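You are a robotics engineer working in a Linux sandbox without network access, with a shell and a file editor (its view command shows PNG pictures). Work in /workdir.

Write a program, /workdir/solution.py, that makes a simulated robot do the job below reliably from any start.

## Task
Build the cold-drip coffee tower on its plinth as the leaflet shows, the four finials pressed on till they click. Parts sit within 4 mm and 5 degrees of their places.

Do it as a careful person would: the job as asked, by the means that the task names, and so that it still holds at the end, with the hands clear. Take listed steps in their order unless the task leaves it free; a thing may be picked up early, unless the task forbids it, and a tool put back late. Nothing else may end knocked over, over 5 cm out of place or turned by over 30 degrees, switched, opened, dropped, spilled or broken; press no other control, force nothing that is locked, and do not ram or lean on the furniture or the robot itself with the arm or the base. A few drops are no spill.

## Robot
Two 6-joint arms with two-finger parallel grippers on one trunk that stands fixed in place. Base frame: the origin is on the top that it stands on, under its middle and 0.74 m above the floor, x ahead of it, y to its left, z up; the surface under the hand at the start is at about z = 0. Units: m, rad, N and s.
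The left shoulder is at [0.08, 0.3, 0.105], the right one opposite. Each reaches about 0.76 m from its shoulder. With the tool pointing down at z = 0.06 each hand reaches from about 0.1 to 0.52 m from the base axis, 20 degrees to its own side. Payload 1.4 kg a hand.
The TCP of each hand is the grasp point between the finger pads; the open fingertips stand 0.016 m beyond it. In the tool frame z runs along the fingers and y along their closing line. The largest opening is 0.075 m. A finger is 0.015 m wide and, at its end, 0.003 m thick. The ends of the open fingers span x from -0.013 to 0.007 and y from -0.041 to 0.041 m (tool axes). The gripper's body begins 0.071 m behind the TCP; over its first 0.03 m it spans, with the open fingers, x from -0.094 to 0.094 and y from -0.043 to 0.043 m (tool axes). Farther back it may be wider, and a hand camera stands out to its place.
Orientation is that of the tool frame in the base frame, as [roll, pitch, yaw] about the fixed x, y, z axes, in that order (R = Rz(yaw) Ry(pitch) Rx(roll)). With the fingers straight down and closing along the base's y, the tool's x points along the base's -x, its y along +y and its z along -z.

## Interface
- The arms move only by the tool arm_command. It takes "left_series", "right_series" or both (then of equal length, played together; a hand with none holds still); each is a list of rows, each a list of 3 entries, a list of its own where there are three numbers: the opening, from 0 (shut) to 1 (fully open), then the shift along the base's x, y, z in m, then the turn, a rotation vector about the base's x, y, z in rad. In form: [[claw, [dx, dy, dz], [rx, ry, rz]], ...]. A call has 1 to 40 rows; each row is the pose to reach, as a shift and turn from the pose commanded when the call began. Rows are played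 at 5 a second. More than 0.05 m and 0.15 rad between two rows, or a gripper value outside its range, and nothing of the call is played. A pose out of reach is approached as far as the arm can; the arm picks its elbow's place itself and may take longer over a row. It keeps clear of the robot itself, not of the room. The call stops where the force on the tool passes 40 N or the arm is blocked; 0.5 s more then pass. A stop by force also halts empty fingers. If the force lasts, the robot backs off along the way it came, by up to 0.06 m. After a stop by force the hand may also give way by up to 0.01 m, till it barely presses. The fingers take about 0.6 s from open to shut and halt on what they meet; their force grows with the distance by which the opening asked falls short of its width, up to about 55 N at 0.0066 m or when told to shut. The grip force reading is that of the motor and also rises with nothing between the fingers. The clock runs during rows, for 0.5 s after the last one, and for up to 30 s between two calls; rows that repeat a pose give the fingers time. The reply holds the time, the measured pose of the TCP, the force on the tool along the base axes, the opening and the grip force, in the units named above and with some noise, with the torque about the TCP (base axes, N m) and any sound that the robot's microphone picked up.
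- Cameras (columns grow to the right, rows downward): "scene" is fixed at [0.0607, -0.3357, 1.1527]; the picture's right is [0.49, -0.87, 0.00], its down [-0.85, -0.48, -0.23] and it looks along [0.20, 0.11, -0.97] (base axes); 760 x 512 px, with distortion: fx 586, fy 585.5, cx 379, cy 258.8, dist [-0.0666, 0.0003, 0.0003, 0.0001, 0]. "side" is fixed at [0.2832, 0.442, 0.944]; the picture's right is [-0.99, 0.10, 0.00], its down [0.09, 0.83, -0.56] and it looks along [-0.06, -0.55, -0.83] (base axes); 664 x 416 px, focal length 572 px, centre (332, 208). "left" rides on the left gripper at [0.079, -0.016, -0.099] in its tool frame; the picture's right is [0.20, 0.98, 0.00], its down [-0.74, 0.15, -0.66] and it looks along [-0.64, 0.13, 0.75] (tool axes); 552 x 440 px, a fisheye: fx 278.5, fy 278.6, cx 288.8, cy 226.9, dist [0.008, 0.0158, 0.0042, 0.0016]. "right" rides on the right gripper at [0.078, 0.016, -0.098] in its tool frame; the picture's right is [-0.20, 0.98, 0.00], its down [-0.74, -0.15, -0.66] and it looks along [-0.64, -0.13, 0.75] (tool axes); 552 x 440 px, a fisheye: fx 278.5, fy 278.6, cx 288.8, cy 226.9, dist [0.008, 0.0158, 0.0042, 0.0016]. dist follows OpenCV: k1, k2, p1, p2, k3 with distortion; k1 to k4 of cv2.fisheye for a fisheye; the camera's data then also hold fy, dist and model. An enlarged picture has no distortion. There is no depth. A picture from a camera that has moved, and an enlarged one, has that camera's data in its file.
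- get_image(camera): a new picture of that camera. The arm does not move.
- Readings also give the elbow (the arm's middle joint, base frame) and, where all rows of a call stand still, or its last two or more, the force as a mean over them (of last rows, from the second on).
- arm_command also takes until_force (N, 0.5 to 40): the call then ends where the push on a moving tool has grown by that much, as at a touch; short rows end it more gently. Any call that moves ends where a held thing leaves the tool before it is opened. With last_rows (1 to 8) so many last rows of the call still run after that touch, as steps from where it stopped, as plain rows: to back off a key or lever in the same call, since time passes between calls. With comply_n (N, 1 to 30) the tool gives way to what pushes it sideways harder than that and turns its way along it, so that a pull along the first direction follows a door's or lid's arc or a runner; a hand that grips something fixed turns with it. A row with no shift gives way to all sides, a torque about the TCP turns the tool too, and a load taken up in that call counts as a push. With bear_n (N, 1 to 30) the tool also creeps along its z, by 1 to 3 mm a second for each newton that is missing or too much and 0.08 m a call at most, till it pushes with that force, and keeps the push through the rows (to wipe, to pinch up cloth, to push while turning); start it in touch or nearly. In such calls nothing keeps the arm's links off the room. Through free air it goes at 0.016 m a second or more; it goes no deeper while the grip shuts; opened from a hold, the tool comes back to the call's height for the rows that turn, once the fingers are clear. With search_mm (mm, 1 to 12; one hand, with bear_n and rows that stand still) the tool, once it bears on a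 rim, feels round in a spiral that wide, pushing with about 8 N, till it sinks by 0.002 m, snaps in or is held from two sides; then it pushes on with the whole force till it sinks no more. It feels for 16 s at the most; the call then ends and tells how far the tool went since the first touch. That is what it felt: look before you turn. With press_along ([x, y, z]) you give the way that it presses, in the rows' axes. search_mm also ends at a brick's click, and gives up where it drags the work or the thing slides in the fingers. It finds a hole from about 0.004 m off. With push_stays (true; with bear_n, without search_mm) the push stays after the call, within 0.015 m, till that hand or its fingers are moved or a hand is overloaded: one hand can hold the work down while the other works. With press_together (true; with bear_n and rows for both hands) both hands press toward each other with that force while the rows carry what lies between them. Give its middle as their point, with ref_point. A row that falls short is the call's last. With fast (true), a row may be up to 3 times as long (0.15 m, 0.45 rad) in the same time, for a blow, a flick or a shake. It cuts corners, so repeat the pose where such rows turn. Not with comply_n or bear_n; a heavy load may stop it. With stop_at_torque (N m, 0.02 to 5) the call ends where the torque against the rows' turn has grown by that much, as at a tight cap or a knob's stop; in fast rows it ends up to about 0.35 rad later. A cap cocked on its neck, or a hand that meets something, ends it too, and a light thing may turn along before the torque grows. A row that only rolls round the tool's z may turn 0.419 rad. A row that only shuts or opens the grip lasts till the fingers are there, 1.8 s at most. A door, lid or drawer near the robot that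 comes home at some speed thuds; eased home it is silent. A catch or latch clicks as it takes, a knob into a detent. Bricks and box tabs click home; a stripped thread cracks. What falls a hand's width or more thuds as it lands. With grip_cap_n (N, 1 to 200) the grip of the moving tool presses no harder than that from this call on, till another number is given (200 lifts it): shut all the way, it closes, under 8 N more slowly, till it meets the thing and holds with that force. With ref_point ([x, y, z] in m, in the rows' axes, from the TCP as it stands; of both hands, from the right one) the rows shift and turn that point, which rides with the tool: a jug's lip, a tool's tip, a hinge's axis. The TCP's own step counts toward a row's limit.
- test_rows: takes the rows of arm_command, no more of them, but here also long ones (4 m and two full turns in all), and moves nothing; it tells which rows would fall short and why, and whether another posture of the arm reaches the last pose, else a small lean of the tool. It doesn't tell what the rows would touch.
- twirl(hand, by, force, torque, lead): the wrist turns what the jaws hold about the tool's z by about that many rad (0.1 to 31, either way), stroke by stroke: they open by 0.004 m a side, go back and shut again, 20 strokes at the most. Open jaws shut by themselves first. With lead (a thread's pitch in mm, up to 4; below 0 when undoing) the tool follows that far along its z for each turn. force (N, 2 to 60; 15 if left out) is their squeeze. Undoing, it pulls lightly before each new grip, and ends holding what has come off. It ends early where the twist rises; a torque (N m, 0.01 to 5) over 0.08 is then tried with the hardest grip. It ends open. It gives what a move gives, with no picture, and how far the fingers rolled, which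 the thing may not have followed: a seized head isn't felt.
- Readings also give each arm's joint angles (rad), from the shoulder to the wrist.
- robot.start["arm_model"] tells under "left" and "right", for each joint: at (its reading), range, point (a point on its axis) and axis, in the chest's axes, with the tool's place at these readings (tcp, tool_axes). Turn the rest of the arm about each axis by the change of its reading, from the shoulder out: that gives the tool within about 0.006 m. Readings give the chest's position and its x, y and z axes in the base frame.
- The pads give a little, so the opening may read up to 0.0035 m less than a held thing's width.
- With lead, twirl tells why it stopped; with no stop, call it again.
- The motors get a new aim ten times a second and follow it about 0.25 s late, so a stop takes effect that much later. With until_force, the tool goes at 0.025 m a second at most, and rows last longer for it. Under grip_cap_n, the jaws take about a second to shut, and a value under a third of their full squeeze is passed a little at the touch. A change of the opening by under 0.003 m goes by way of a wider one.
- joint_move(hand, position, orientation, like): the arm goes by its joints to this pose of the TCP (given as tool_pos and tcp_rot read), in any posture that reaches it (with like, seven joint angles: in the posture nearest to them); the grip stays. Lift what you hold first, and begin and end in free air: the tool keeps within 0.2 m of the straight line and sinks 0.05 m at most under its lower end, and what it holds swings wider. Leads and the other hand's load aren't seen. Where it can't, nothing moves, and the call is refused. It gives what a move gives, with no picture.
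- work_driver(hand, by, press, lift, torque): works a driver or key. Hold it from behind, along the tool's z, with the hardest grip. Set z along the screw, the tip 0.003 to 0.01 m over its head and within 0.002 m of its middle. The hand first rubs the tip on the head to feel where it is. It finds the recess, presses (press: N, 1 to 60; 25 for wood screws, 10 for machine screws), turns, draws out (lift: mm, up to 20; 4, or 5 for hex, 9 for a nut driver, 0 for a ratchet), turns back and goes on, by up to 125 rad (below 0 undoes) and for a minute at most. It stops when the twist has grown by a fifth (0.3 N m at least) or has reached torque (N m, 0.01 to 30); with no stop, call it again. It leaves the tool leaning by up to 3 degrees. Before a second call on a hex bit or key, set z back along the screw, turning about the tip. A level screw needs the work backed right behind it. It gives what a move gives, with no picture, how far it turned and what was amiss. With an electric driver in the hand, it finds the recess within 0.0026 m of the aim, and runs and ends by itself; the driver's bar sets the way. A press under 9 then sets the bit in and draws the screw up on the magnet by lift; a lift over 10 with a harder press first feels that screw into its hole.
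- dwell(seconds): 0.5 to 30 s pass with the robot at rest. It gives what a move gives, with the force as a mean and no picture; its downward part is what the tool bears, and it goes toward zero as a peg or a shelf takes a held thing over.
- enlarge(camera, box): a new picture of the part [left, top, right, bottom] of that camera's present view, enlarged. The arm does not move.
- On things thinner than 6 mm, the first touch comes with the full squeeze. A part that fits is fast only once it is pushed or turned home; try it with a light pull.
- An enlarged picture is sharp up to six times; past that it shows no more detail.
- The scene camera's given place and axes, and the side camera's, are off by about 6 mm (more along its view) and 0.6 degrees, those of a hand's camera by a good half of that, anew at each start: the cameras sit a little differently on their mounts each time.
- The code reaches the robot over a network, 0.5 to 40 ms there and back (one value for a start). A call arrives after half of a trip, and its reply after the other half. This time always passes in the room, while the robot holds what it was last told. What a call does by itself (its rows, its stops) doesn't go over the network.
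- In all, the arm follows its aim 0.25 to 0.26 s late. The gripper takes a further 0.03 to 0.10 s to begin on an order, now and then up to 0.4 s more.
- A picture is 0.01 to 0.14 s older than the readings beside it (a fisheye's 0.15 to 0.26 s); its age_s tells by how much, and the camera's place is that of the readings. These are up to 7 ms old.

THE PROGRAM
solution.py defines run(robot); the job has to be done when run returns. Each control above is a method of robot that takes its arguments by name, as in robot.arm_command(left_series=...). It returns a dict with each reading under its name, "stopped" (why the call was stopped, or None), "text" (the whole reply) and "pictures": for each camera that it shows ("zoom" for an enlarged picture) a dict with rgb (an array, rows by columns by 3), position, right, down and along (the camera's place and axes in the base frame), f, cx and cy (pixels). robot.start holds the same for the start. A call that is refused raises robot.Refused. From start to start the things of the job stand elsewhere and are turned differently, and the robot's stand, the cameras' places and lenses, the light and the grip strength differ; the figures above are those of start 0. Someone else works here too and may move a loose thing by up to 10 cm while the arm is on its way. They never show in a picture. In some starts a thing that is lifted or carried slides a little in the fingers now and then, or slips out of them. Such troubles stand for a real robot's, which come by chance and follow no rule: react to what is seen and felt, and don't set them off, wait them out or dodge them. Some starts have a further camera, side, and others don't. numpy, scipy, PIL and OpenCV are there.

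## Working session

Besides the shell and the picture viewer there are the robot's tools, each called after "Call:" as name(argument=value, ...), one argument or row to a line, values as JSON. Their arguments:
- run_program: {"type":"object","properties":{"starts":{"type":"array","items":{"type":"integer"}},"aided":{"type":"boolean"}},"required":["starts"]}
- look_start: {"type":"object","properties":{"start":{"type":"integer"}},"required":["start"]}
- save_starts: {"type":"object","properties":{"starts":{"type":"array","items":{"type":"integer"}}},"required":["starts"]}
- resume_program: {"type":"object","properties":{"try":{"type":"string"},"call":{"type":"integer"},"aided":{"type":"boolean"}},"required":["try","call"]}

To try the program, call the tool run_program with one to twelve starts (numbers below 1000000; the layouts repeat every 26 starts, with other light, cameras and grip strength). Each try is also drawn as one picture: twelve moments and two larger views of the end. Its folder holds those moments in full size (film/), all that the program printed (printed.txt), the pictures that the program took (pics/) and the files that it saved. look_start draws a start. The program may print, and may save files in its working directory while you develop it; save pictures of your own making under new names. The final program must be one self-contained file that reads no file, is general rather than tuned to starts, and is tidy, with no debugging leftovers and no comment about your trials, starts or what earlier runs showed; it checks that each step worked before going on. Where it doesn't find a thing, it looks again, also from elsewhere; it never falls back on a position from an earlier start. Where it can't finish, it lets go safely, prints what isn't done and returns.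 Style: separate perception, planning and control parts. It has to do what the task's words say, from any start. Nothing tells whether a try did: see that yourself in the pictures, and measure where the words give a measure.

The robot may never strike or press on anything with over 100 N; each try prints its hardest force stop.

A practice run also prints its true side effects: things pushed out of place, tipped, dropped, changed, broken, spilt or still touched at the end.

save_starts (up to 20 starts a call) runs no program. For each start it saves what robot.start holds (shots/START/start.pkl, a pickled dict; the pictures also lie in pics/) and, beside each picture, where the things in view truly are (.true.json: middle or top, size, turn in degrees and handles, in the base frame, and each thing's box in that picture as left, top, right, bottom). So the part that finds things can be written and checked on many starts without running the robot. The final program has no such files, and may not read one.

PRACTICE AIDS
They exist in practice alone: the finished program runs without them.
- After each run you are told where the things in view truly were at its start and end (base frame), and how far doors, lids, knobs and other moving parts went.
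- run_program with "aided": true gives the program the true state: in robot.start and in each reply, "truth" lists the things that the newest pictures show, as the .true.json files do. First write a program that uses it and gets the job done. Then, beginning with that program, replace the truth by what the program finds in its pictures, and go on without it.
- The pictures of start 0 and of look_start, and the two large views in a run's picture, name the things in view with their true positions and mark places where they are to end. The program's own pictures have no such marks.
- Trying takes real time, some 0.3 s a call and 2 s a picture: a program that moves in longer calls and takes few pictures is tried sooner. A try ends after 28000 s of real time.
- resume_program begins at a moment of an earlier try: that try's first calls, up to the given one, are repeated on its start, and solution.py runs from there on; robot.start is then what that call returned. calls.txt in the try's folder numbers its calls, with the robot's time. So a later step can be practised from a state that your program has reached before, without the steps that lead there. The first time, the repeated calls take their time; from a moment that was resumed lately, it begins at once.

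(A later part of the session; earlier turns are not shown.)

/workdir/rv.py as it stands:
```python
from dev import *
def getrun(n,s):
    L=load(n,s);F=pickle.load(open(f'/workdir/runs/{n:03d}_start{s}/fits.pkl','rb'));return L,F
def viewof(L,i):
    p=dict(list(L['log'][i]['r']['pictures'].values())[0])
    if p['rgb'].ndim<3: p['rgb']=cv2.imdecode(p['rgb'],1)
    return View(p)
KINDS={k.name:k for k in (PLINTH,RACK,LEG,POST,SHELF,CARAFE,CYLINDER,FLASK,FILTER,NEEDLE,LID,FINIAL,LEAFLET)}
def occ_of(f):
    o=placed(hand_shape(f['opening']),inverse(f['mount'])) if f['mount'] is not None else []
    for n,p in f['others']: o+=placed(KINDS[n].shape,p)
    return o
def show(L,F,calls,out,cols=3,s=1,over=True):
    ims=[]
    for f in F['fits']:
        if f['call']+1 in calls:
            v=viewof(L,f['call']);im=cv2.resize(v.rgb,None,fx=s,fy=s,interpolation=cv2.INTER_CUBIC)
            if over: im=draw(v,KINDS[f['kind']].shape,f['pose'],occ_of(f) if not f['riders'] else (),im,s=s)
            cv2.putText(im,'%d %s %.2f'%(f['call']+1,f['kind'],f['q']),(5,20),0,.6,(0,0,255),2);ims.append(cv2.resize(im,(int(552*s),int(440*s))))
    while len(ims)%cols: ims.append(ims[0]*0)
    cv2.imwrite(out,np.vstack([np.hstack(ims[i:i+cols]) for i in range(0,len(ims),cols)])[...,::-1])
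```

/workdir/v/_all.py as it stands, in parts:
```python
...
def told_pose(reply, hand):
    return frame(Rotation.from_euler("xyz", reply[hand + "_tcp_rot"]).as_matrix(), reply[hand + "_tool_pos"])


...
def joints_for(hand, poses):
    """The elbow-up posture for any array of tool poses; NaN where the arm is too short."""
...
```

Call:
run_program(
  starts=[53,54,55,57,58,60,64,65,66,67,68,69],
  aided=true,
)

```text
start 53: the program ran to its end; ended at 1173 s after 1019 calls; force stops 0; side effects: none; picture: runs/016_start53/film.png
truly, at the start (base frame, m): wooden leg middle [0.428, 0.352, 0.062], turned -104.0 degrees; brass post middle [0.481, 0.34, 0.058], turned -104.0 degrees; wooden leg middle [0.416, 0.302, 0.062], turned -104.0 degrees; brass post middle [0.469, 0.289, 0.058], turned -104.0 degrees; wooden leg middle [0.404, 0.251, 0.062], turned -104.0 degrees; brass post middle [0.456, 0.239, 0.058], turned -104.0 degrees; wooden leg middle [0.391, 0.201, 0.062], turned -104.0 degrees; brass post middle [0.444, 0.188, 0.058], turned -104.0 degrees; tower shelf middle [0.146, 0.175, 0.005], turned -165.0 degrees; tower shelf middle [0.265, 0.31, 0.005], turned 81.0 degrees; carafe middle [0.428, -0.315, 0.031], turned 108.0 degrees; narrow coffee cylinder middle [0.443, -0.473, 0.033], turned 111.0 degrees; wide water flask middle [0.136, -0.145, 0.036], turned 43.0 degrees; drip filter middle [0.219, -0.483, 0.03], turned 68.0 degrees; valve needle middle [0.405, 0.144, 0.057], turned -104.0 degrees; flask lid middle [0.331, -0.379, 0.012], turned -16.0 degrees
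truly, at the end (base frame, m): wooden leg middle [0.245, 0.042, 0.072], turned -110.0 degrees; brass post middle [0.281, 0.042, 0.163], turned -160.0 degrees; wooden leg middle [0.281, 0.042, 0.072], turned -150.0 degrees; brass post middle [0.245, -0.062, 0.163], turned -130.0 degrees; wooden leg middle [0.245, -0.062, 0.072], turned -110.0 degrees; brass post middle [0.245, 0.042, 0.163], turned -120.0 degrees; wooden leg middle [0.281, -0.062, 0.072], turned -150.0 degrees; brass post middle [0.281, -0.062, 0.163], turned -149.0 degrees; tower shelf middle [0.263, -0.01, 0.197], turned 90.0 degrees; tower shelf middle [0.263, -0.01, 0.109], turned -90.0 degrees; carafe middle [0.262, -0.01, 0.051], turned 159.0 degrees; narrow coffee cylinder middle [0.262, -0.009, 0.131], turned -179.0 degrees; wide water flask middle [0.264, -0.009, 0.222], turned 73.0 degrees; drip filter middle [0.264, -0.009, 0.147], turned 177.0 degrees; valve needle middle [0.264, -0.009, 0.239], turned -140.0 degrees; flask lid middle [0.264, -0.009, 0.264], turned 54.0 degrees
21 []

start 54: the program ran to its end; ended at 957 s after 806 calls; force stops 0; side effects: none; picture: runs/016_start54/film.png
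truly, at the start (base frame, m): wooden leg middle [0.343, 0.058, 0.062], turned -72.0 degrees; brass post middle [0.395, 0.074, 0.058], turned -72.0 degrees; wooden leg middle [0.359, 0.008, 0.062], turned -72.0 degrees; brass post middle [0.411, 0.025, 0.058], turned -72.0 degrees; wooden leg middle [0.375, -0.041, 0.062], turned -72.0 degrees; brass post middle [0.426, -0.025, 0.058], turned -72.0 degrees; wooden leg middle [0.391, -0.091, 0.062], turned -72.0 degrees; brass post middle [0.442, -0.074, 0.058], turned -72.0 degrees; tower shelf middle [0.049, -0.164, 0.005], turned 0.0 degrees; tower shelf middle [0.134, 0.001, 0.005], turned -25.0 degrees; carafe middle [0.271, -0.618, 0.031], turned -177.0 degrees; narrow coffee cylinder middle [0.166, -0.607, 0.033], turned -97.0 degrees; wide water flask middle [0.144, -0.454, 0.036], turned 4.0 degrees; drip filter middle [0.443, -0.282, 0.03], turned 18.0 degrees; valve needle middle [0.432, -0.132, 0.057], turned -72.0 degrees; flask lid middle [0.218, -0.731, 0.012], turned -141.0 degrees
truly, at the end (base frame, m): wooden leg middle [0.245, -0.258, 0.072], turned -130.0 degrees; brass post middle [0.245, -0.259, 0.163], turned -109.0 degrees; wooden leg middle [0.281, -0.258, 0.072], turned -89.0 degrees; brass post middle [0.282, -0.258, 0.163], turned -109.0 degrees; wooden leg middle [0.245, -0.362, 0.072], turned -110.0 degrees; brass post middle [0.245, -0.362, 0.163], turned -130.0 degrees; tower shelf middle [0.263, -0.31, 0.197], turned -90.0 degrees; tower shelf middle [0.263, -0.31, 0.109], turned -90.0 degrees; carafe middle [0.263, -0.31, 0.051], turned -167.0 degrees; narrow coffee cylinder middle [0.263, -0.31, 0.131], turned -27.0 degrees; wide water flask middle [0.144, -0.454, 0.036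], turned 4.0 degrees; drip filter middle [0.262, -0.31, 0.148], turned 38.0 degrees; valve needle middle [0.432, -0.132, 0.057], turned -72.0 degrees; flask lid middle [0.218, -0.731, 0.012], turned -141.0 degrees; finial middle [0.282, -0.258, 0.214], turned -139.0 degrees; finial middle [0.281, -0.362, 0.214], turned 120.0 degrees
17 ['616 MISHAP a pose is out of reach', '619 MISHAP the shelf sits in the fingers so that it cannot be put ther', '796 Traceback (most recent call last):\n  File "solution.py", line 2237']

start 55: the program ran to its end; ended at 1233 s after 1008 calls; force stops 0; side effects: none; picture: runs/016_start55/film.png
truly, at the start (base frame, m): wooden leg middle [0.245, 0.446, 0.062], turned -101.0 degrees; brass post middle [0.298, 0.435, 0.058], turned -101.0 degrees; wooden leg middle [0.236, 0.395, 0.062], turned -101.0 degrees; brass post middle [0.289, 0.384, 0.058], turned -101.0 degrees; wooden leg middle [0.226, 0.344, 0.062], turned -101.0 degrees; brass post middle [0.279, 0.333, 0.058], turned -101.0 degrees; wooden leg middle [0.216, 0.293, 0.062], turned -101.0 degrees; brass post middle [0.269, 0.282, 0.058], turned -101.0 degrees; tower shelf middle [0.4, 0.386, 0.005], turned 100.0 degrees; tower shelf middle [0.112, 0.452, 0.005], turned 99.0 degrees; carafe middle [0.097, 0.043, 0.031], turned 104.0 degrees; narrow coffee cylinder middle [0.385, -0.017, 0.033], turned -168.0 degrees; wide water flask middle [0.118, -0.056, 0.036], turned 127.0 degrees; drip filter middle [0.173, -0.174, 0.03], turned 143.0 degrees; valve needle middle [0.232, 0.236, 0.057], turned -101.0 degrees; flask lid middle [0.333, -0.166, 0.012], turned 27.0 degrees
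truly, at the end (base frame, m): wooden leg middle [0.231, 0.038, 0.072], turned 139.0 degrees; brass post middle [0.195, 0.142, 0.163], turned -161.0 degrees; wooden leg middle [0.195, 0.038, 0.072], turned -151.0 degrees; brass post middle [0.23, 0.142, 0.163], turned -160.0 degrees; wooden leg middle [0.231, 0.142, 0.072], turned 169.0 degrees; brass post middle [0.195, 0.038, 0.163], turned -160.0 degrees; wooden leg middle [0.195, 0.142, 0.072], turned -131.0 degrees; brass post middle [0.231, 0.037, 0.163], turned -180.0 degrees; tower shelf middle [0.213, 0.09, 0.109], turned -90.0 degrees; tower shelf middle [0.213, 0.089, 0.197], turned -90.0 degrees; carafe middle [0.213, 0.089, 0.051], turned -156.0 degrees; narrow coffee cylinder middle [0.212, 0.09, 0.131], turned -178.0 degrees; wide water flask middle [0.213, 0.089, 0.222], turned 87.0 degrees; drip filter middle [0.211, 0.092, 0.147], turned -158.0 degrees; valve needle middle [0.213, 0.089, 0.239], turned -159.0 degrees; flask lid middle [0.213, 0.088, 0.264], turned 17.0 degrees
21 []

start 57: the program ran to its end; ended at 1323 s after 1096 calls; force stops 0; side effects: none; picture: runs/016_start57/film.png
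truly, at the start (base frame, m): wooden leg middle [0.344, 0.299, 0.062], turned -92.0 degrees; brass post middle [0.398, 0.296, 0.058], turned -92.0 degrees; wooden leg middle [0.342, 0.247, 0.062], turned -92.0 degrees; brass post middle [0.396, 0.244, 0.058], turned -92.0 degrees; wooden leg middle [0.34, 0.195, 0.062], turned -92.0 degrees; brass post middle [0.393, 0.192, 0.058], turned -92.0 degrees; wooden leg middle [0.337, 0.143, 0.062], turned -92.0 degrees; brass post middle [0.391, 0.141, 0.058], turned -92.0 degrees; tower shelf middle [0.402, -0.08, 0.005], turned 20.0 degrees; tower shelf middle [0.191, 0.257, 0.005], turned 53.0 degrees; carafe middle [0.588, -0.329, 0.031], turned -24.0 degrees; narrow coffee cylinder middle [0.131, -0.066, 0.033], turned 38.0 degrees; wide water flask middle [0.369, -0.368, 0.036], turned -97.0 degrees; drip filter middle [0.259, -0.523, 0.03], turned -67.0 degrees; valve needle middle [0.362, 0.09, 0.057], turned -92.0 degrees; flask lid middle [0.169, -0.248, 0.012], turned 86.0 degrees
truly, at the end (base frame, m): wooden leg middle [0.245, -0.058, 0.072], turned -110.0 degrees; brass post middle [0.281, -0.058, 0.163], turned -150.0 degrees; wooden leg middle [0.281, -0.058, 0.072], turned -151.0 degrees; brass post middle [0.245, -0.058, 0.163], turned -110.0 degrees; wooden leg middle [0.245, -0.162, 0.072], turned -130.0 degrees; brass post middle [0.245, -0.162, 0.163], turned -110.0 degrees; wooden leg middle [0.282, -0.162, 0.072], turned -100.0 degrees; brass post middle [0.282, -0.162, 0.163], turned -120.0 degrees; tower shelf middle [0.263, -0.11, 0.109], turned 90.0 degrees; tower shelf middle [0.264, -0.11, 0.197], turned -90.0 degrees; carafe middle [0.264, -0.11, 0.051], turned -34.0 degrees;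 narrow coffee cylinder middle [0.263, -0.109, 0.131], turned 9.0 degrees; wide water flask middle [0.264, -0.109, 0.222], turned -46.0 degrees; drip filter middle [0.263, -0.11, 0.147], turned 23.0 degrees; valve needle middle [0.264, -0.11, 0.239], turned -117.0 degrees; flask lid middle [0.263, -0.11, 0.264], turned 104.0 degrees
21 []

start 58: the program ran to its end; ended at 1200 s after 1022 calls; force stops 0; side effects: none; picture: runs/016_start58/film.png
truly, at the start (base frame, m): wooden leg middle [0.346, 0.278, 0.062], turned -78.0 degrees; brass post middle [0.398, 0.289, 0.058], turned -78.0 degrees; wooden leg middle [0.357, 0.227, 0.062], turned -78.0 degrees; brass post middle [0.409, 0.238, 0.058], turned -78.0 degrees; wooden leg middle [0.368, 0.176, 0.062], turned -78.0 degrees; brass post middle [0.421, 0.188, 0.058], turned -78.0 degrees; wooden leg middle [0.379, 0.125, 0.062], turned -78.0 degrees; brass post middle [0.432, 0.137, 0.058], turned -78.0 degrees; tower shelf middle [0.246, 0.094, 0.005], turned -98.0 degrees; tower shelf middle [0.146, 0.047, 0.005], turned -100.0 degrees; carafe middle [0.327, -0.422, 0.031], turned 2.0 degrees; narrow coffee cylinder middle [0.386, -0.6, 0.033], turned -141.0 degrees; wide water flask middle [0.494, -0.428, 0.036], turned -14.0 degrees; drip filter middle [0.391, -0.174, 0.03], turned 60.0 degrees; valve needle middle [0.416, 0.08, 0.057], turned -78.0 degrees; flask lid middle [0.157, -0.525, 0.012], turned -121.0 degrees
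truly, at the end (base frame, m): wooden leg middle [0.245, -0.058, 0.072], turned -72.0 degrees; brass post middle [0.245, -0.058, 0.163], turned -101.0 degrees; wooden leg middle [0.245, -0.161, 0.072], turned -112.0 degrees; brass post middle [0.245, -0.161, 0.163], turned -91.0 degrees; wooden leg middle [0.281, -0.161, 0.072], turned -91.0 degrees; brass post middle [0.281, -0.161, 0.163], turned -110.0 degrees; tower shelf middle [0.263, -0.11, 0.197], turned -90.0 degrees; tower shelf middle [0.263, -0.11, 0.109], turned -90.0 degrees; carafe middle [0.262, -0.109, 0.051], turned 65.0 degrees; narrow coffee cylinder middle [0.263, -0.109, 0.131], turned -61.0 degrees; wide water flask middle [0.494, -0.428, 0.036], turned -14.0 degrees; drip filter middle [0.263, -0.109, 0.148], turned 70.0 degrees; valve needle middle [0.415, 0.08, 0.057], turned -78.0 degrees; flask lid middle [0.157, -0.525, 0.012], turned -121.0 degrees; finial middle [0.281, -0.161, 0.214], turned -121.0 degrees; finial middle [0.282, -0.058, 0.214], turned -173.0 degrees
17 ['94 MISHAP stopped in row 8 (right hand): the held thing left the tool;', '96   LOST carafe 0.0 [ 0.327 -0.395  0.094]', '933 MISHAP stopped in row 17 (right hand): the held thing left the too', '935   LOST finial 0.0 [ 0.361 -0.192  0.255]', '1016 Traceback (most recent call last):\n  File "solution.py", line 223']

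start 60: the program ran to its end; ended at 1199 s after 1016 calls; force stops 0; side effects: none; picture: runs/016_start60/film.png
truly, at the start (base frame, m): wooden leg middle [0.324, 0.356, 0.062], turned -78.0 degrees; brass post middle [0.377, 0.367, 0.058], turned -78.0 degrees; wooden leg middle [0.335, 0.305, 0.062], turned -78.0 degrees; brass post middle [0.388, 0.316, 0.058], turned -78.0 degrees; wooden leg middle [0.345, 0.254, 0.062], turned -78.0 degrees; brass post middle [0.398, 0.265, 0.058], turned -78.0 degrees; wooden leg middle [0.356, 0.203, 0.062], turned -78.0 degrees; brass post middle [0.409, 0.214, 0.058], turned -78.0 degrees; tower shelf middle [0.206, 0.157, 0.005], turned 30.0 degrees; tower shelf middle [0.187, 0.34, 0.005], turned -54.0 degrees; carafe middle [0.277, -0.324, 0.031], turned 50.0 degrees; narrow coffee cylinder middle [0.39, 0.07, 0.033], turned -130.0 degrees; wide water flask middle [0.397, -0.238, 0.036], turned 91.0 degrees; drip filter middle [0.36, -0.123, 0.03], turned 21.0 degrees; valve needle middle [0.393, 0.158, 0.057], turned -78.0 degrees; flask lid middle [0.452, -0.151, 0.012], turned -131.0 degrees
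truly, at the end (base frame, m): wooden leg middle [0.245, -0.062, 0.072], turned -89.0 degrees; brass post middle [0.281, -0.062, 0.163], turned -148.0 degrees; wooden leg middle [0.245, 0.042, 0.072], turned -79.0 degrees; brass post middle [0.246, -0.062, 0.163], turned -121.0 degrees; wooden leg middle [0.281, 0.042, 0.072], turned -60.0 degrees; brass post middle [0.281, 0.042, 0.163], turned -120.0 degrees; wooden leg middle [0.281, -0.062, 0.072], turned -90.0 degrees; brass post middle [0.245, 0.042, 0.163], turned -90.0 degrees; tower shelf middle [0.263, -0.01, 0.109], turned -90.0 degrees; tower shelf middle [0.264, -0.01, 0.197], turned -90.0 degrees; carafe middle [0.263, -0.011, 0.051], turned 122.0 degrees; narrow coffee cylinder middle [0.264, -0.011, 0.131], turned -161.0 degrees; wide water flask middle [0.264, -0.011, 0.222], turned 140.0 degrees; drip filter middle [0.264, -0.01, 0.147], turned 50.0 degrees; valve needle middle [0.264, -0.011, 0.239], turned -110.0 degrees; flask lid middle [0.265, -0.011, 0.264], turned -111.0 degrees
21 []

start 64: the program ran to its end; ended at 1187 s after 975 calls; force stops 0; side effects: none; picture: runs/016_start64/film.png
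truly, at the start (base frame, m): wooden leg middle [0.304, -0.005, 0.062], turned -91.0 degrees; brass post middle [0.358, -0.005, 0.058], turned -91.0 degrees; wooden leg middle [0.304, -0.057, 0.062], turned -91.0 degrees; brass post middle [0.358, -0.057, 0.058], turned -91.0 degrees; wooden leg middle [0.303, -0.109, 0.062], turned -91.0 degrees; brass post middle [0.357, -0.109, 0.058], turned -91.0 degrees; wooden leg middle [0.302, -0.161, 0.062], turned -91.0 degrees; brass post middle [0.356, -0.161, 0.058], turned -91.0 degrees; tower shelf middle [0.142, -0.107, 0.005], turned -76.0 degrees; tower shelf middle [0.572, -0.124, 0.005], turned -136.0 degrees; carafe middle [0.154, -0.322, 0.031], turned 1.0 degrees; narrow coffee cylinder middle [0.445, -0.507, 0.033], turned 27.0 degrees; wide water flask middle [0.301, -0.553, 0.036], turned 70.0 degrees; drip filter middle [0.364, -0.715, 0.03], turned 137.0 degrees; valve needle middle [0.329, -0.213, 0.057], turned -91.0 degrees; flask lid middle [0.13, -0.739, 0.012], turned 10.0 degrees
truly, at the end (base frame, m): wooden leg middle [0.281, -0.462, 0.072], turned 169.0 degrees; brass post middle [0.245, -0.358, 0.163], turned -160.0 degrees; wooden leg middle [0.245, -0.462, 0.072], turned -160.0 degrees; brass post middle [0.281, -0.358, 0.163], turned -141.0 degrees; wooden leg middle [0.281, -0.358, 0.072], turned 149.0 degrees; brass post middle [0.245, -0.462, 0.163], turned -140.0 degrees; wooden leg middle [0.245, -0.358, 0.072], turned -101.0 degrees; brass post middle [0.281, -0.463, 0.163], turned -160.0 degrees; tower shelf middle [0.263, -0.41, 0.109], turned 90.0 degrees; tower shelf middle [0.263, -0.411, 0.197], turned -90.0 degrees; carafe middle [0.263, -0.41, 0.051], turned 101.0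 degrees; narrow coffee cylinder middle [0.263, -0.411, 0.131], turned 27.0 degrees; wide water flask middle [0.263, -0.411, 0.222], turned 20.0 degrees; drip filter middle [0.262, -0.411, 0.147], turned 157.0 degrees; valve needle middle [0.263, -0.411, 0.239], turned -140.0 degrees; flask lid middle [0.263, -0.411, 0.264], turned 60.0 degrees
21 []

start 65: the program ran to its end; ended at 1161 s after 977 calls; force stops 0; side effects: none; picture: runs/016_start65/film.png
truly, at the start (base frame, m): wooden leg middle [0.271, 0.26, 0.062], turned -82.0 degrees; brass post middle [0.324, 0.267, 0.058], turned -82.0 degrees; wooden leg middle [0.278, 0.209, 0.062], turned -82.0 degrees; brass post middle [0.331, 0.216, 0.058], turned -82.0 degrees; wooden leg middle [0.285, 0.157, 0.062], turned -82.0 degrees; brass post middle [0.338, 0.164, 0.058], turned -82.0 degrees; wooden leg middle [0.291, 0.106, 0.062], turned -82.0 degrees; brass post middle [0.345, 0.113, 0.058], turned -82.0 degrees; tower shelf middle [0.119, 0.124, 0.005], turned -59.0 degrees; tower shelf middle [0.482, 0.32, 0.005], turned 75.0 degrees; carafe middle [0.078, -0.1, 0.031], turned 131.0 degrees; narrow coffee cylinder middle [0.312, -0.479, 0.033], turned 155.0 degrees; wide water flask middle [0.28, -0.255, 0.036], turned 130.0 degrees; drip filter middle [0.398, -0.246, 0.03], turned -92.0 degrees; valve needle middle [0.325, 0.058, 0.057], turned -82.0 degrees; flask lid middle [0.217, -0.446, 0.012], turned 102.0 degrees
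truly, at the end (base frame, m): wooden leg middle [0.245, -0.058, 0.072], turned -90.0 degrees; brass post middle [0.281, -0.058, 0.163], turned -137.0 degrees; wooden leg middle [0.281, -0.058, 0.072], turned -90.0 degrees; brass post middle [0.245, -0.057, 0.163], turned -98.0 degrees; wooden leg middle [0.245, -0.162, 0.072], turned -130.0 degrees; brass post middle [0.245, -0.161, 0.163], turned -110.0 degrees; wooden leg middle [0.281, -0.162, 0.072], turned -109.0 degrees; brass post middle [0.281, -0.162, 0.163], turned -110.0 degrees; tower shelf middle [0.263, -0.109, 0.197], turned -90.0 degrees; tower shelf middle [0.263, -0.11, 0.109], turned -90.0 degrees; carafe middle [0.262, -0.11, 0.051], turned -119.0 degrees; narrow coffee cylinder middle [0.262, -0.11, 0.131], turned -135.0 degrees; wide water flask middle [0.263, -0.109, 0.222], turned 102.0 degrees; drip filter middle [0.262, -0.11, 0.147], turned -63.0 degrees; valve needle middle [0.263, -0.11, 0.239], turned -101.0 degrees; flask lid middle [0.263, -0.11, 0.264], turned -163.0 degrees
21 []

start 66: the program ran to its end; ended at 1064 s after 901 calls; force stops 0; side effects: none; picture: runs/016_start66/film.png
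truly, at the start (base frame, m): wooden leg middle [0.364, 0.054, 0.062], turned -81.0 degrees; brass post middle [0.418, 0.062, 0.058], turned -81.0 degrees; wooden leg middle [0.373, 0.002, 0.062], turned -81.0 degrees; brass post middle [0.426, 0.011, 0.058], turned -81.0 degrees; wooden leg middle [0.381, -0.049, 0.062], turned -81.0 degrees; brass post middle [0.434, -0.04, 0.058], turned -81.0 degrees; wooden leg middle [0.389, -0.1, 0.062], turned -81.0 degrees; brass post middle [0.443, -0.092, 0.058], turned -81.0 degrees; tower shelf middle [0.208, -0.131, 0.005], turned -64.0 degrees; tower shelf middle [0.125, 0.074, 0.005], turned -104.0 degrees; carafe middle [0.403, -0.553, 0.031], turned 54.0 degrees; narrow coffee cylinder middle [0.306, -0.752, 0.033], turned 122.0 degrees; wide water flask middle [0.307, -0.444, 0.036], turned -96.0 degrees; drip filter middle [0.357, -0.321, 0.03], turned -172.0 degrees; valve needle middle [0.425, -0.147, 0.057], turned -81.0 degrees; flask lid middle [0.122, -0.461, 0.012], turned -151.0 degrees
truly, at the end (base frame, m): wooden leg middle [0.245, -0.258, 0.072], turned -140.0 degrees; brass post middle [0.246, -0.258, 0.163], turned -120.0 degrees; wooden leg middle [0.281, -0.258, 0.072], turned -89.0 degrees; brass post middle [0.282, -0.258, 0.163], turned -110.0 degrees; wooden leg middle [0.245, -0.362, 0.072], turned -160.0 degrees; brass post middle [0.245, -0.362, 0.163], turned -130.0 degrees; wooden leg middle [0.281, -0.362, 0.072], turned -119.0 degrees; brass post middle [0.281, -0.363, 0.163], turned -120.0 degrees; tower shelf middle [0.263, -0.31, 0.109], turned -90.0 degrees; tower shelf middle [0.264, -0.31, 0.197], turned 90.0 degrees; carafe middle [0.263, -0.31, 0.051], turned 94.0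 degrees; narrow coffee cylinder middle [0.263, -0.311, 0.131], turned -178.0 degrees; wide water flask middle [0.265, -0.311, 0.222], turned -136.0 degrees; drip filter middle [0.263, -0.311, 0.147], turned -91.0 degrees; valve needle middle [0.265, -0.311, 0.239], turned -90.0 degrees; flask lid middle [0.265, -0.312, 0.264], turned -23.0 degrees
21 []

start 67: the program ran to its end; ended at 1144 s after 946 calls; force stops 0; side effects: none; picture: runs/016_start67/film.png
truly, at the start (base frame, m): wooden leg middle [0.368, -0.109, 0.062], turned -87.0 degrees; brass post middle [0.422, -0.106, 0.058], turned -87.0 degrees; wooden leg middle [0.371, -0.161, 0.062], turned -87.0 degrees; brass post middle [0.424, -0.158, 0.058], turned -87.0 degrees; wooden leg middle [0.373, -0.213, 0.062], turned -87.0 degrees; brass post middle [0.427, -0.21, 0.058], turned -87.0 degrees; wooden leg middle [0.376, -0.265, 0.062], turned -87.0 degrees; brass post middle [0.43, -0.262, 0.058], turned -87.0 degrees; tower shelf middle [0.249, -0.254, 0.005], turned -162.0 degrees; tower shelf middle [0.16, -0.086, 0.005], turned -5.0 degrees; carafe middle [0.135, -0.792, 0.031], turned -63.0 degrees; narrow coffee cylinder middle [0.37, -0.534, 0.033], turned -103.0 degrees; wide water flask middle [0.056, -0.517, 0.036], turned -141.0 degrees; drip filter middle [0.505, -0.772, 0.03], turned 137.0 degrees; valve needle middle [0.406, -0.316, 0.057], turned -87.0 degrees; flask lid middle [0.31, -0.854, 0.012], turned -79.0 degrees
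truly, at the end (base frame, m): wooden leg middle [0.281, -0.462, 0.072], turned 170.0 degrees; brass post middle [0.245, -0.358, 0.163], turned -129.0 degrees; wooden leg middle [0.281, -0.358, 0.072], turned 180.0 degrees; brass post middle [0.281, -0.358, 0.163], turned -129.0 degrees; wooden leg middle [0.245, -0.358, 0.072], turned -104.0 degrees; brass post middle [0.245, -0.463, 0.163], turned -121.0 degrees; wooden leg middle [0.245, -0.462, 0.072], turned -90.0 degrees; brass post middle [0.281, -0.463, 0.163], turned -131.0 degrees; tower shelf middle [0.264, -0.411, 0.197], turned -90.0 degrees; tower shelf middle [0.263, -0.41, 0.109], turned -90.0 degrees; carafe middle [0.264, -0.409, 0.051], turned -13.0 degrees; narrow coffee cylinder middle [0.264, -0.411, 0.131], turned -73.0 degrees; wide water flask middle [0.264, -0.411, 0.222], turned -61.0 degrees; drip filter middle [0.265, -0.41, 0.147], turned 158.0 degrees; valve needle middle [0.264, -0.411, 0.239], turned -99.0 degrees; flask lid middle [0.265, -0.411, 0.264], turned -40.0 degrees
21 []

start 68: the program ran to its end; ended at 1072 s after 985 calls; force stops 0; side effects: dt needle is still touched; picture: runs/016_start68/film.png
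truly, at the start (base frame, m): wooden leg middle [0.32, 0.232, 0.062], turned -68.0 degrees; brass post middle [0.37, 0.252, 0.058], turned -68.0 degrees; wooden leg middle [0.339, 0.183, 0.062], turned -68.0 degrees; brass post middle [0.389, 0.203, 0.058], turned -68.0 degrees; wooden leg middle [0.359, 0.135, 0.062], turned -68.0 degrees; brass post middle [0.409, 0.155, 0.058], turned -68.0 degrees; wooden leg middle [0.378, 0.087, 0.062], turned -68.0 degrees; brass post middle [0.428, 0.107, 0.058], turned -68.0 degrees; tower shelf middle [0.456, -0.091, 0.005], turned 94.0 degrees; tower shelf middle [0.149, 0.132, 0.005], turned -119.0 degrees; carafe middle [0.377, -0.262, 0.031], turned -175.0 degrees; narrow coffee cylinder middle [0.369, -0.154, 0.033], turned 145.0 degrees; wide water flask middle [0.261, -0.511, 0.036], turned -143.0 degrees; drip filter middle [0.4, -0.357, 0.03], turned -8.0 degrees; valve needle middle [0.422, 0.048, 0.057], turned -68.0 degrees; flask lid middle [0.164, -0.338, 0.012], turned 110.0 degrees
truly, at the end (base frame, m): wooden leg middle [0.245, -0.058, 0.072], turned -60.0 degrees; brass post middle [0.243, -0.057, 0.163], turned -81.0 degrees; wooden leg middle [0.244, -0.161, 0.072], turned -90.0 degrees; brass post middle [0.242, -0.161, 0.163], turned -81.0 degrees; wooden leg middle [0.28, -0.161, 0.073], turned -92.0 degrees; brass post middle [0.278, -0.161, 0.163], turned -101.0 degrees; tower shelf middle [0.262, -0.11, 0.109], turned 90.0 degrees; tower shelf middle [0.259, -0.108, 0.197], turned -91.0 degrees; carafe middle [0.262, -0.11, 0.051], turned -145.0 degrees; narrow coffee cylinder middle [0.261, -0.11, 0.131], turned 145.0 degrees; wide water flask middle [0.259, -0.108, 0.222], turned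 -52.0 degrees; valve needle middle [0.278, -0.126, 0.292], turned -92.0 degrees; flask lid middle [0.164, -0.338, 0.012], turned 110.0 degrees; finial middle [0.242, -0.056, 0.214], turned -12.0 degrees; finial middle [0.277, -0.161, 0.214], turned 139.0 degrees; finial middle [0.278, -0.057, 0.214], turned -120.0 degrees
19 ['911 MISHAP row 1 steps farther than a row can; nothing moved', '914 MISHAP row 1 steps farther than a row can; nothing moved', '919 MISHAP row 1 steps farther than a row can; nothing moved', '922 MISHAP row 1 steps farther than a row can; nothing moved', '927 MISHAP row 1 steps farther than a row can; nothing moved', '930 MISHAP row 1 steps farther than a row can; nothing moved']

start 69: the program ran to its end; ended at 591 s after 530 calls; force stops 0; side effects: none; picture: runs/016_start69/film.png
truly, at the start (base frame, m): wooden leg middle [0.382, -0.015, 0.062], turned -91.0 degrees; brass post middle [0.436, -0.016, 0.058], turned -91.0 degrees; wooden leg middle [0.38, -0.067, 0.062], turned -91.0 degrees; brass post middle [0.434, -0.068, 0.058], turned -91.0 degrees; wooden leg middle [0.379, -0.119, 0.062], turned -91.0 degrees; brass post middle [0.433, -0.12, 0.058], turned -91.0 degrees; wooden leg middle [0.378, -0.171, 0.062], turned -91.0 degrees; brass post middle [0.432, -0.172, 0.058], turned -91.0 degrees; tower shelf middle [0.074, -0.133, 0.005], turned 91.0 degrees; tower shelf middle [0.261, -0.018, 0.005], turned -53.0 degrees; carafe middle [0.449, -0.321, 0.031], turned 53.0 degrees; narrow coffee cylinder middle [0.056, -0.537, 0.033], turned -51.0 degrees; wide water flask middle [0.239, -0.471, 0.036], turned 129.0 degrees; drip filter middle [0.367, -0.325, 0.03], turned -83.0 degrees; valve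 needle middle [0.403, -0.223, 0.057], turned -91.0 degrees; flask lid middle [0.255, -0.751, 0.012], turned -72.0 degrees
truly, at the end (base frame, m): wooden leg middle [0.281, -0.362, 0.073], turned -170.0 degrees; brass post middle [0.435, -0.016, 0.058], turned -91.0 degrees; wooden leg middle [0.245, -0.362, 0.073], turned -149.0 degrees; brass post middle [0.434, -0.068, 0.058], turned -91.0 degrees; wooden leg middle [0.281, -0.258, 0.073], turned -140.0 degrees; brass post middle [0.433, -0.12, 0.058], turned -91.0 degrees; wooden leg middle [0.245, -0.258, 0.073], turned -109.0 degrees; brass post middle [0.432, -0.172, 0.058], turned -91.0 degrees; tower shelf middle [0.074, -0.133, 0.005], turned 91.0 degrees; tower shelf middle [0.263, -0.309, 0.109], turned -90.0 degrees; carafe middle [0.263, -0.311, 0.051], turned -7.0 degrees; narrow coffee cylinder middle [-0.021, -0.521, 0.024], turned -85.0 degrees; wide water flask middle [0.239, -0.471, 0.036], turned 129.0 degrees; drip filter middle [0.367, -0.325, 0.03], turned -83.0 degrees; valve needle middle [0.403, -0.223, 0.057], turned -91.0 degrees; flask lid middle [0.255, -0.751, 0.012], turned -72.0 degrees
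7 ['398 MISHAP stopped in row 10 (right hand): the held thing left the too', '400   LOST coffee cylinder 0.0 [ 0.059 -0.493  0.183]', '524 Traceback (most recent call last):\n  File "solution.py", line 2237']
```

```bash
cd /workdir
for s in 54 68; do grep -v "see \|settle\|  test" runs/016_start$s/notes.txt | tail -34 | cut -c1-150; echo; done; cat > j8.py <<'E'
from rv import *
import sys
for s,a,b,nm in ((58,88,97,'carafe'),(58,926,936,'finial'),(69,392,401,'cylinder')):
  L,F=getrun(16,s);print(s)
  for i in range(a,b):
    e=L['log'][i]; r=e['r']
    if 'right_joint angles' in r:
        t=[x for x in r.get('truth',[]) if nm in x['name']]
        print(i+1,e['name'],len(e['args'].get('right_series',[])),r['clock'],np.round(r['right_tool_pos'],3),r['right_grip_width'],r.get('heard'),[(x['centre'],x['size']) for x in t])
E
python3 j8.py
```

```text
741   second view True
743   before belief-truth held [ 22.8 370.1 215. ] support [-5.5  1.1 -0.1]
744   entered -8.9 [  0.6  -0.9   8.9  -6.5 -37.1  -0.9]
745   down [-2.8  0.6 -1.2  4.1 14.2 -9.3] [1.0, 1.1, 2.9]
747   heard snap
748   home? 0.4 True
754   placed [True, True] [0.  0.  0.2] 0.4
758 STEP finial right 0.7 30 0.019 True
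768   grip finial 0.0179 51.6
775   upset right finial 0.71 0.80 [-0.2 -0.  -0.3 19.8 -4.  -8.1]
780   second view True
783   before belief-truth held [ 58.1 474.  214.4] support [-4.6  1.3 -0. ]
784   entered -9.0 [  0.5   0.2   9.    4.6 -35.8   7. ]
785   down [-1.9 -0.3 -0.9 -1.8 13.9 -7. ] [0.2, -0.1, 3.3]
787   heard snap
788   home? 0.1 True
794   placed [True, True] [ 0.1 -0.3 -0.2] 0.4
796 Traceback (most recent call last):
  File "solution.py", line 2237, in run
    b.build()
    ~~~~~~~^^
  File "solution.py", line 2097, in build
    self.mount(step)
    ~~~~~~~~~~^^^^^^
  File "solution.py", line 2034, in mount
    hand = self.holder() or self.fetch(step)
                            ~~~~~~~~~~^^^^^^
  File "solution.py", line 2014, in fetch
    body, transfer = self.choose(step)
                     ~~~~~~~~~~~^^^^^^
  File "solution.py", line 2006, in choose
    raise Stuck(f"there is no way to take a {step.kind.name} to its seat")
<run_path>.Stuck: there is no way to take a finial to its seat


823   entered -8.8 [  0.7   0.6   8.8  36.  -13.9 -19.5]
824   down [ -0.4  -1.6  -0.5 -15.4  10.   -3.1] [0.3, 1.0, 3.0]
826   heard snap
827   home? -0.1 True
833   placed [True, True] [-0.1  0.2  0.2] 0.8
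837 STEP water flask right 0.99 36 0.057 True
846   grip water flask 0.0565 29.6
858   second view True
865   before belief-truth held [ 1.6  1.7 -0.1] support [ 1.1  1.9 -0.1]
866   entered -12.7 [  1.2   2.1  12.7  38.1 -58.6  13.5]
867   down [-0.9  0.3 -0.  -6.   8.7 -2.9] [0.9, 1.1, 3.1]
871   second view True
871   home? 0.2 False
877   placed [True, True] [ 0.3 -0.2  0.4] 0.4
883 STEP valve needle left 0.89 56 0.008 True
893   grip valve needle 0.007 49.5
901   second view False
905   second view False
911 MISHAP row 1 steps farther than a row can; nothing moved
914 MISHAP row 1 steps farther than a row can; nothing moved
919 MISHAP row 1 steps farther than a row can; nothing moved
922 MISHAP row 1 steps farther than a row can; nothing moved
927 MISHAP row 1 steps farther than a row can; nothing moved
930 MISHAP row 1 steps farther than a row can; nothing moved
935 MISHAP row 1 steps farther than a row can; nothing moved
938 MISHAP row 1 steps farther than a row can; nothing moved
941 Traceback (most recent call last):
  File "solution.py", line 2237, in run
    b.build()
    ~~~~~~~^^
  File "solution.py", line 2102, in build
    raise Stuck(f"the {step.kind.name} could not be seated")
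<run_path>.Stuck: the valve needle could not be seated


58
90 arm_command 8 110.5 [ 0.328 -0.416  0.064] 0.0562 None [([0.326, -0.422, 0.055], [0.057, 0.057, 0.062])]
94 arm_command 26 115.3 [ 0.323 -0.395  0.093] 0.0214 None [([0.319, -0.421, 0.031], [0.057, 0.057, 0.062])]
95 arm_command 0 116.7 [ 0.323 -0.396  0.093] 0.0 None [([0.319, -0.421, 0.031], [0.057, 0.057, 0.062])]
96 arm_command 4 118.0 [ 0.323 -0.396  0.093] 0.0 None [([0.319, -0.421, 0.031], [0.057, 0.057, 0.062])]
97 arm_command 4 119.4 [ 0.323 -0.397  0.093] 0.075 None [([0.319, -0.421, 0.031], [0.057, 0.057, 0.062])]
58
927 arm_command 6 1086.8 [ 0.462 -0.241  0.018] 0.0178 None []
929 arm_command 9 1089.5 [ 0.462 -0.24   0.041] 0.0178 None []
933 arm_command 25 1094.2 [ 0.36  -0.202  0.248] 0.0 thud []
934 arm_command 0 1095.6 [ 0.36  -0.202  0.248] 0.0 None []
935 arm_command 4 1096.9 [ 0.36  -0.202  0.248] 0.0 None []
936 arm_command 4 1098.3 [ 0.36  -0.202  0.248] 0.037 None []
69
394 arm_command 9 446.6 [ 0.04  -0.553  0.092] 0.0473 None [([0.055, -0.535, 0.056], [0.048, 0.048, 0.066])]
398 arm_command 32 450.4 [ 0.049 -0.512  0.192] 0.0255 None [([-0.021, -0.521, 0.024], [0.048, 0.048, 0.066])]
399 arm_command 0 451.7 [ 0.049 -0.512  0.192] 0.0 None [([-0.021, -0.521, 0.024], [0.048, 0.048, 0.066])]
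400 arm_command 4 453.0 [ 0.049 -0.512  0.192] 0.0 None [([-0.021, -0.521, 0.024], [0.048, 0.048, 0.066])]
401 arm_command 4 454.4 [ 0.047 -0.512  0.192] 0.0655 None [([-0.021, -0.521, 0.024], [0.048, 0.048, 0.066])]
```

```bash
cd /workdir && awk '$1>=893 && $1<=925' runs/016_start68/notes.txt | cut -c1-150; cat > j8.py <<'E'
from rv import *
L,F=getrun(16,68)
for i in list(range(894,925))+list(range(938,len(L['log']))):
    e=L['log'][i]; r=e['r']
    if 'left_joint angles' in r and (i<925 or i%6==0):
        print(i+1,e['name'],list(e['args'])[0][:5],len(e['args'].get('left_series',[])),np.round(joints_for('left',told_pose(r,'left')),3),np.round(r['left_tool_pos'],3),r['left_force'],r['stopped'] or '')
E
python3 j8.py
```

```text
893   grip valve needle 0.007 49.5
894     see le valve needle* 0.82 186 [ 0.8 -0.3 -0.3] [-3.  0.  1.]
896     see le valve needle* 0.78 212 [-0.2  0.5  0.2] [ 3.  2. -0.]
900     see le valve needle* 0.81 213 [ 0.4 -0.1 -0.1] [-3. -5. -0.]
901     see le water flask 0.02 383 [1.4 0.1 2.2] [5. 5. 1.]
901   second view False
904     see le valve needle* 0.83 214 [0.  0.2 0.1] [-0. -2.  0.]
905     see le water flask 0.08 403 [-3.1 -1.5 -0.9] [-2. 10. -2.]
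905   second view False
906    settle 20.7 [-13.2  16.6 -40.4 116.3  67.3 -12.5]
907    settle 19.3 [-12.2  15.5 -37.4 118.1  68.4  -6.2]
908    settle 22.8 [-17.6  17.2 -35.8 127.5  81.8  -7.9]
909    settle 23.3 [-16.5  19.5 -35.6 140.9  80.8   9.7]
910    settle 24.1 [-14.6  22.5 -35.3 152.8  80.1  24.4]
911    settle 26.4 [-15.5  25.3 -35.2 163.6  83.4  32.1]
911 MISHAP row 1 steps farther than a row can; nothing moved
914 MISHAP row 1 steps farther than a row can; nothing moved
919 MISHAP row 1 steps farther than a row can; nothing moved
922 MISHAP row 1 steps farther than a row can; nothing moved
895 arm_command left_ 8 [-0.603 -0.024  2.106  0.063  0.047  0.029] [0.414 0.048 0.134] [0.0, -0.6, -2.2] 
899 arm_command left_ 22 [-1.135  0.29   0.731  1.116 -0.085 -0.057] [ 0.262 -0.105  0.371] [1.2, 2.6, -4.5] 
902 arm_command left_ 5 [-1.14   0.253  0.822  1.052 -0.081 -0.06 ] [ 0.259 -0.108  0.366] [1.9, -2.6, 3.1] 
903 arm_command left_ 15 [-1.143  0.078  1.213  0.706 -0.087 -0.061] [ 0.261 -0.114  0.354] [1.2, -1.1, 7.0] 
906 arm_command left_ 2 [-1.139  0.08   1.208  0.703 -0.091 -0.06 ] [ 0.264 -0.113  0.356] [-0.2, 0.1, -1.3] 
907 arm_command left_ 8 [-1.137  0.064  1.241  0.683 -0.083 -0.056] [ 0.263 -0.112  0.353] [0.4, 0.6, 2.5] 
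908 arm_command left_ 8 [-1.13   0.056  1.271  0.646 -0.082 -0.047] [ 0.268 -0.112  0.351] [1.5, -1.7, 6.4] 
909 arm_command left_ 8 [-1.124  0.046  1.295  0.622 -0.059 -0.041] [ 0.267 -0.113  0.351] [1.5, 1.3, 1.1] 
910 arm_command left_ 8 [-1.124  0.039  1.313  0.599 -0.043 -0.039] [ 0.265 -0.115  0.35 ] [0.7, 0.9, 1.2] 
911 arm_command left_ 8 [-1.121  0.035  1.329  0.576 -0.033 -0.036] [ 0.266 -0.117  0.35 ] [0.9, 0.0, 2.1] 
912 arm_command right 0 [-1.121  0.037  1.325  0.58  -0.033 -0.036] [ 0.266 -0.117  0.35 ] [0.2, 0.0, 3.2] 
915 arm_command right 0 [-1.121  0.036  1.326  0.58  -0.033 -0.036] [ 0.266 -0.117  0.35 ] [0.4, -0.8, 3.4] 
920 arm_command right 0 [-1.121  0.036  1.326  0.58  -0.033 -0.036] [ 0.266 -0.117  0.35 ] [0.5, 0.2, 3.4] 
923 arm_command right 0 [-1.121  0.035  1.326  0.58  -0.033 -0.036] [ 0.266 -0.117  0.35 ] [0.1, -0.4, 2.8] 
```

View /workdir/runs/016_start58/film.png

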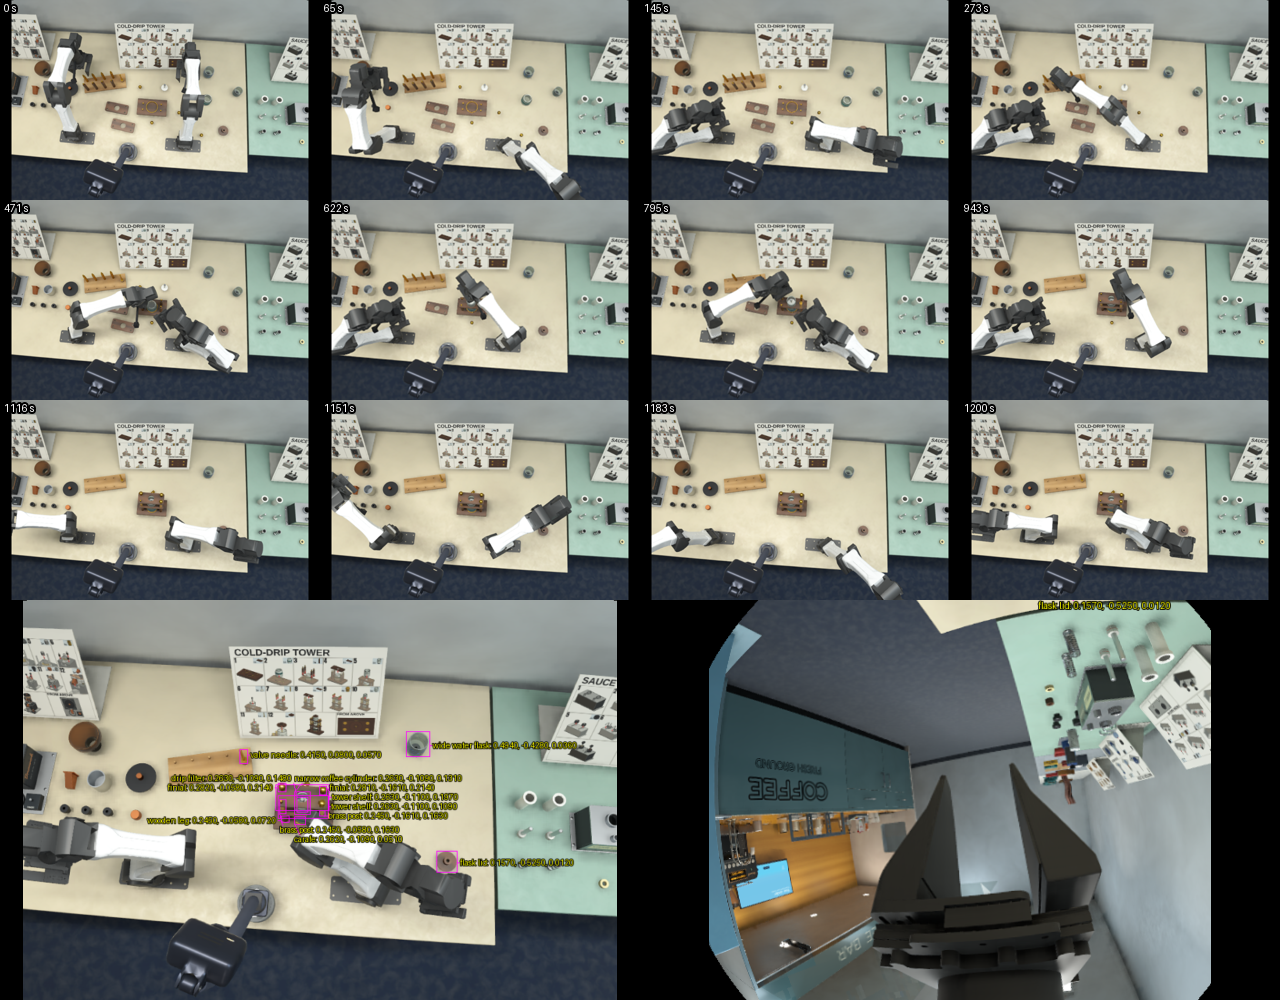

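```bash
cd /workdir && cat > j9.py <<'E'
from rv import *
L,F=getrun(16,58)
idx=[i for i,e in enumerate(L['log']) if e['name']=='get_image' and e['args']['camera']=='scene']
a=[i for i in idx if i<926][-1];b=[i for i in idx if i>936]
ims=[viewof(L,i).rgb for i in (a,b[1],b[2],b[3])]
cv2.imwrite('v/a.png',np.vstack([np.hstack(ims[:2]),np.hstack(ims[2:])])[...,::-1])
L,F=getrun(16,68)
show(L,F,[900,901,904,905],'v/b.png',4,.7)
print([(i+1,e['name'],e['args']) for i,e in enumerate(L['log']) if 896<=i<=904 and e['name'] in('enlarge','get_image')])
E
python3 j9.py; grep "STEP" runs/016_start68/notes.txt | awk '{printf "%s ",$(NF-4)}'; awk '$1>=878 && $1<=893' runs/016_start68/notes.txt | cut -c1-120
```

```text
[(900, 'enlarge', {'camera': 'left', 'box': [140, 0, 461, 255]}), (901, 'enlarge', {'camera': 'left', 'box': [219, 0, 389, 135]}), (904, 'enlarge', {'camera': 'left', 'box': [140, 0, 462, 257]}), (905, 'enlarge', {'camera': 'left', 'box': [218, 0, 422, 162]})]
right right right left left right right right right right left right left right right right right right left 878     see ri water flask 0.67 751 [ 0.2 -0.3  0.4] [-7.  5. -0.]
883 STEP valve needle left 0.89 56 0.008 True
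886     see le rack 0.78 78 [-2.7 -0.2  3.4] [ 4. 14. -4.]
887     see le valve needle 0.86 220 [ 1.9 -1.1 -1.6] [ -7. -12.   1.]
889     see le valve needle 0.87 238 [ 0.5 -0.5 -0. ] [-3. -3.  0.]
891     see le valve needle 0.88 223 [ 0.4 -0.2 -0.1] [-2. -0.  0.]
892    settle 1.0 [ 0.3 -0.9 -0.8 -4.9 -5.5  0.9]
893   grip valve needle 0.007 49.5
```

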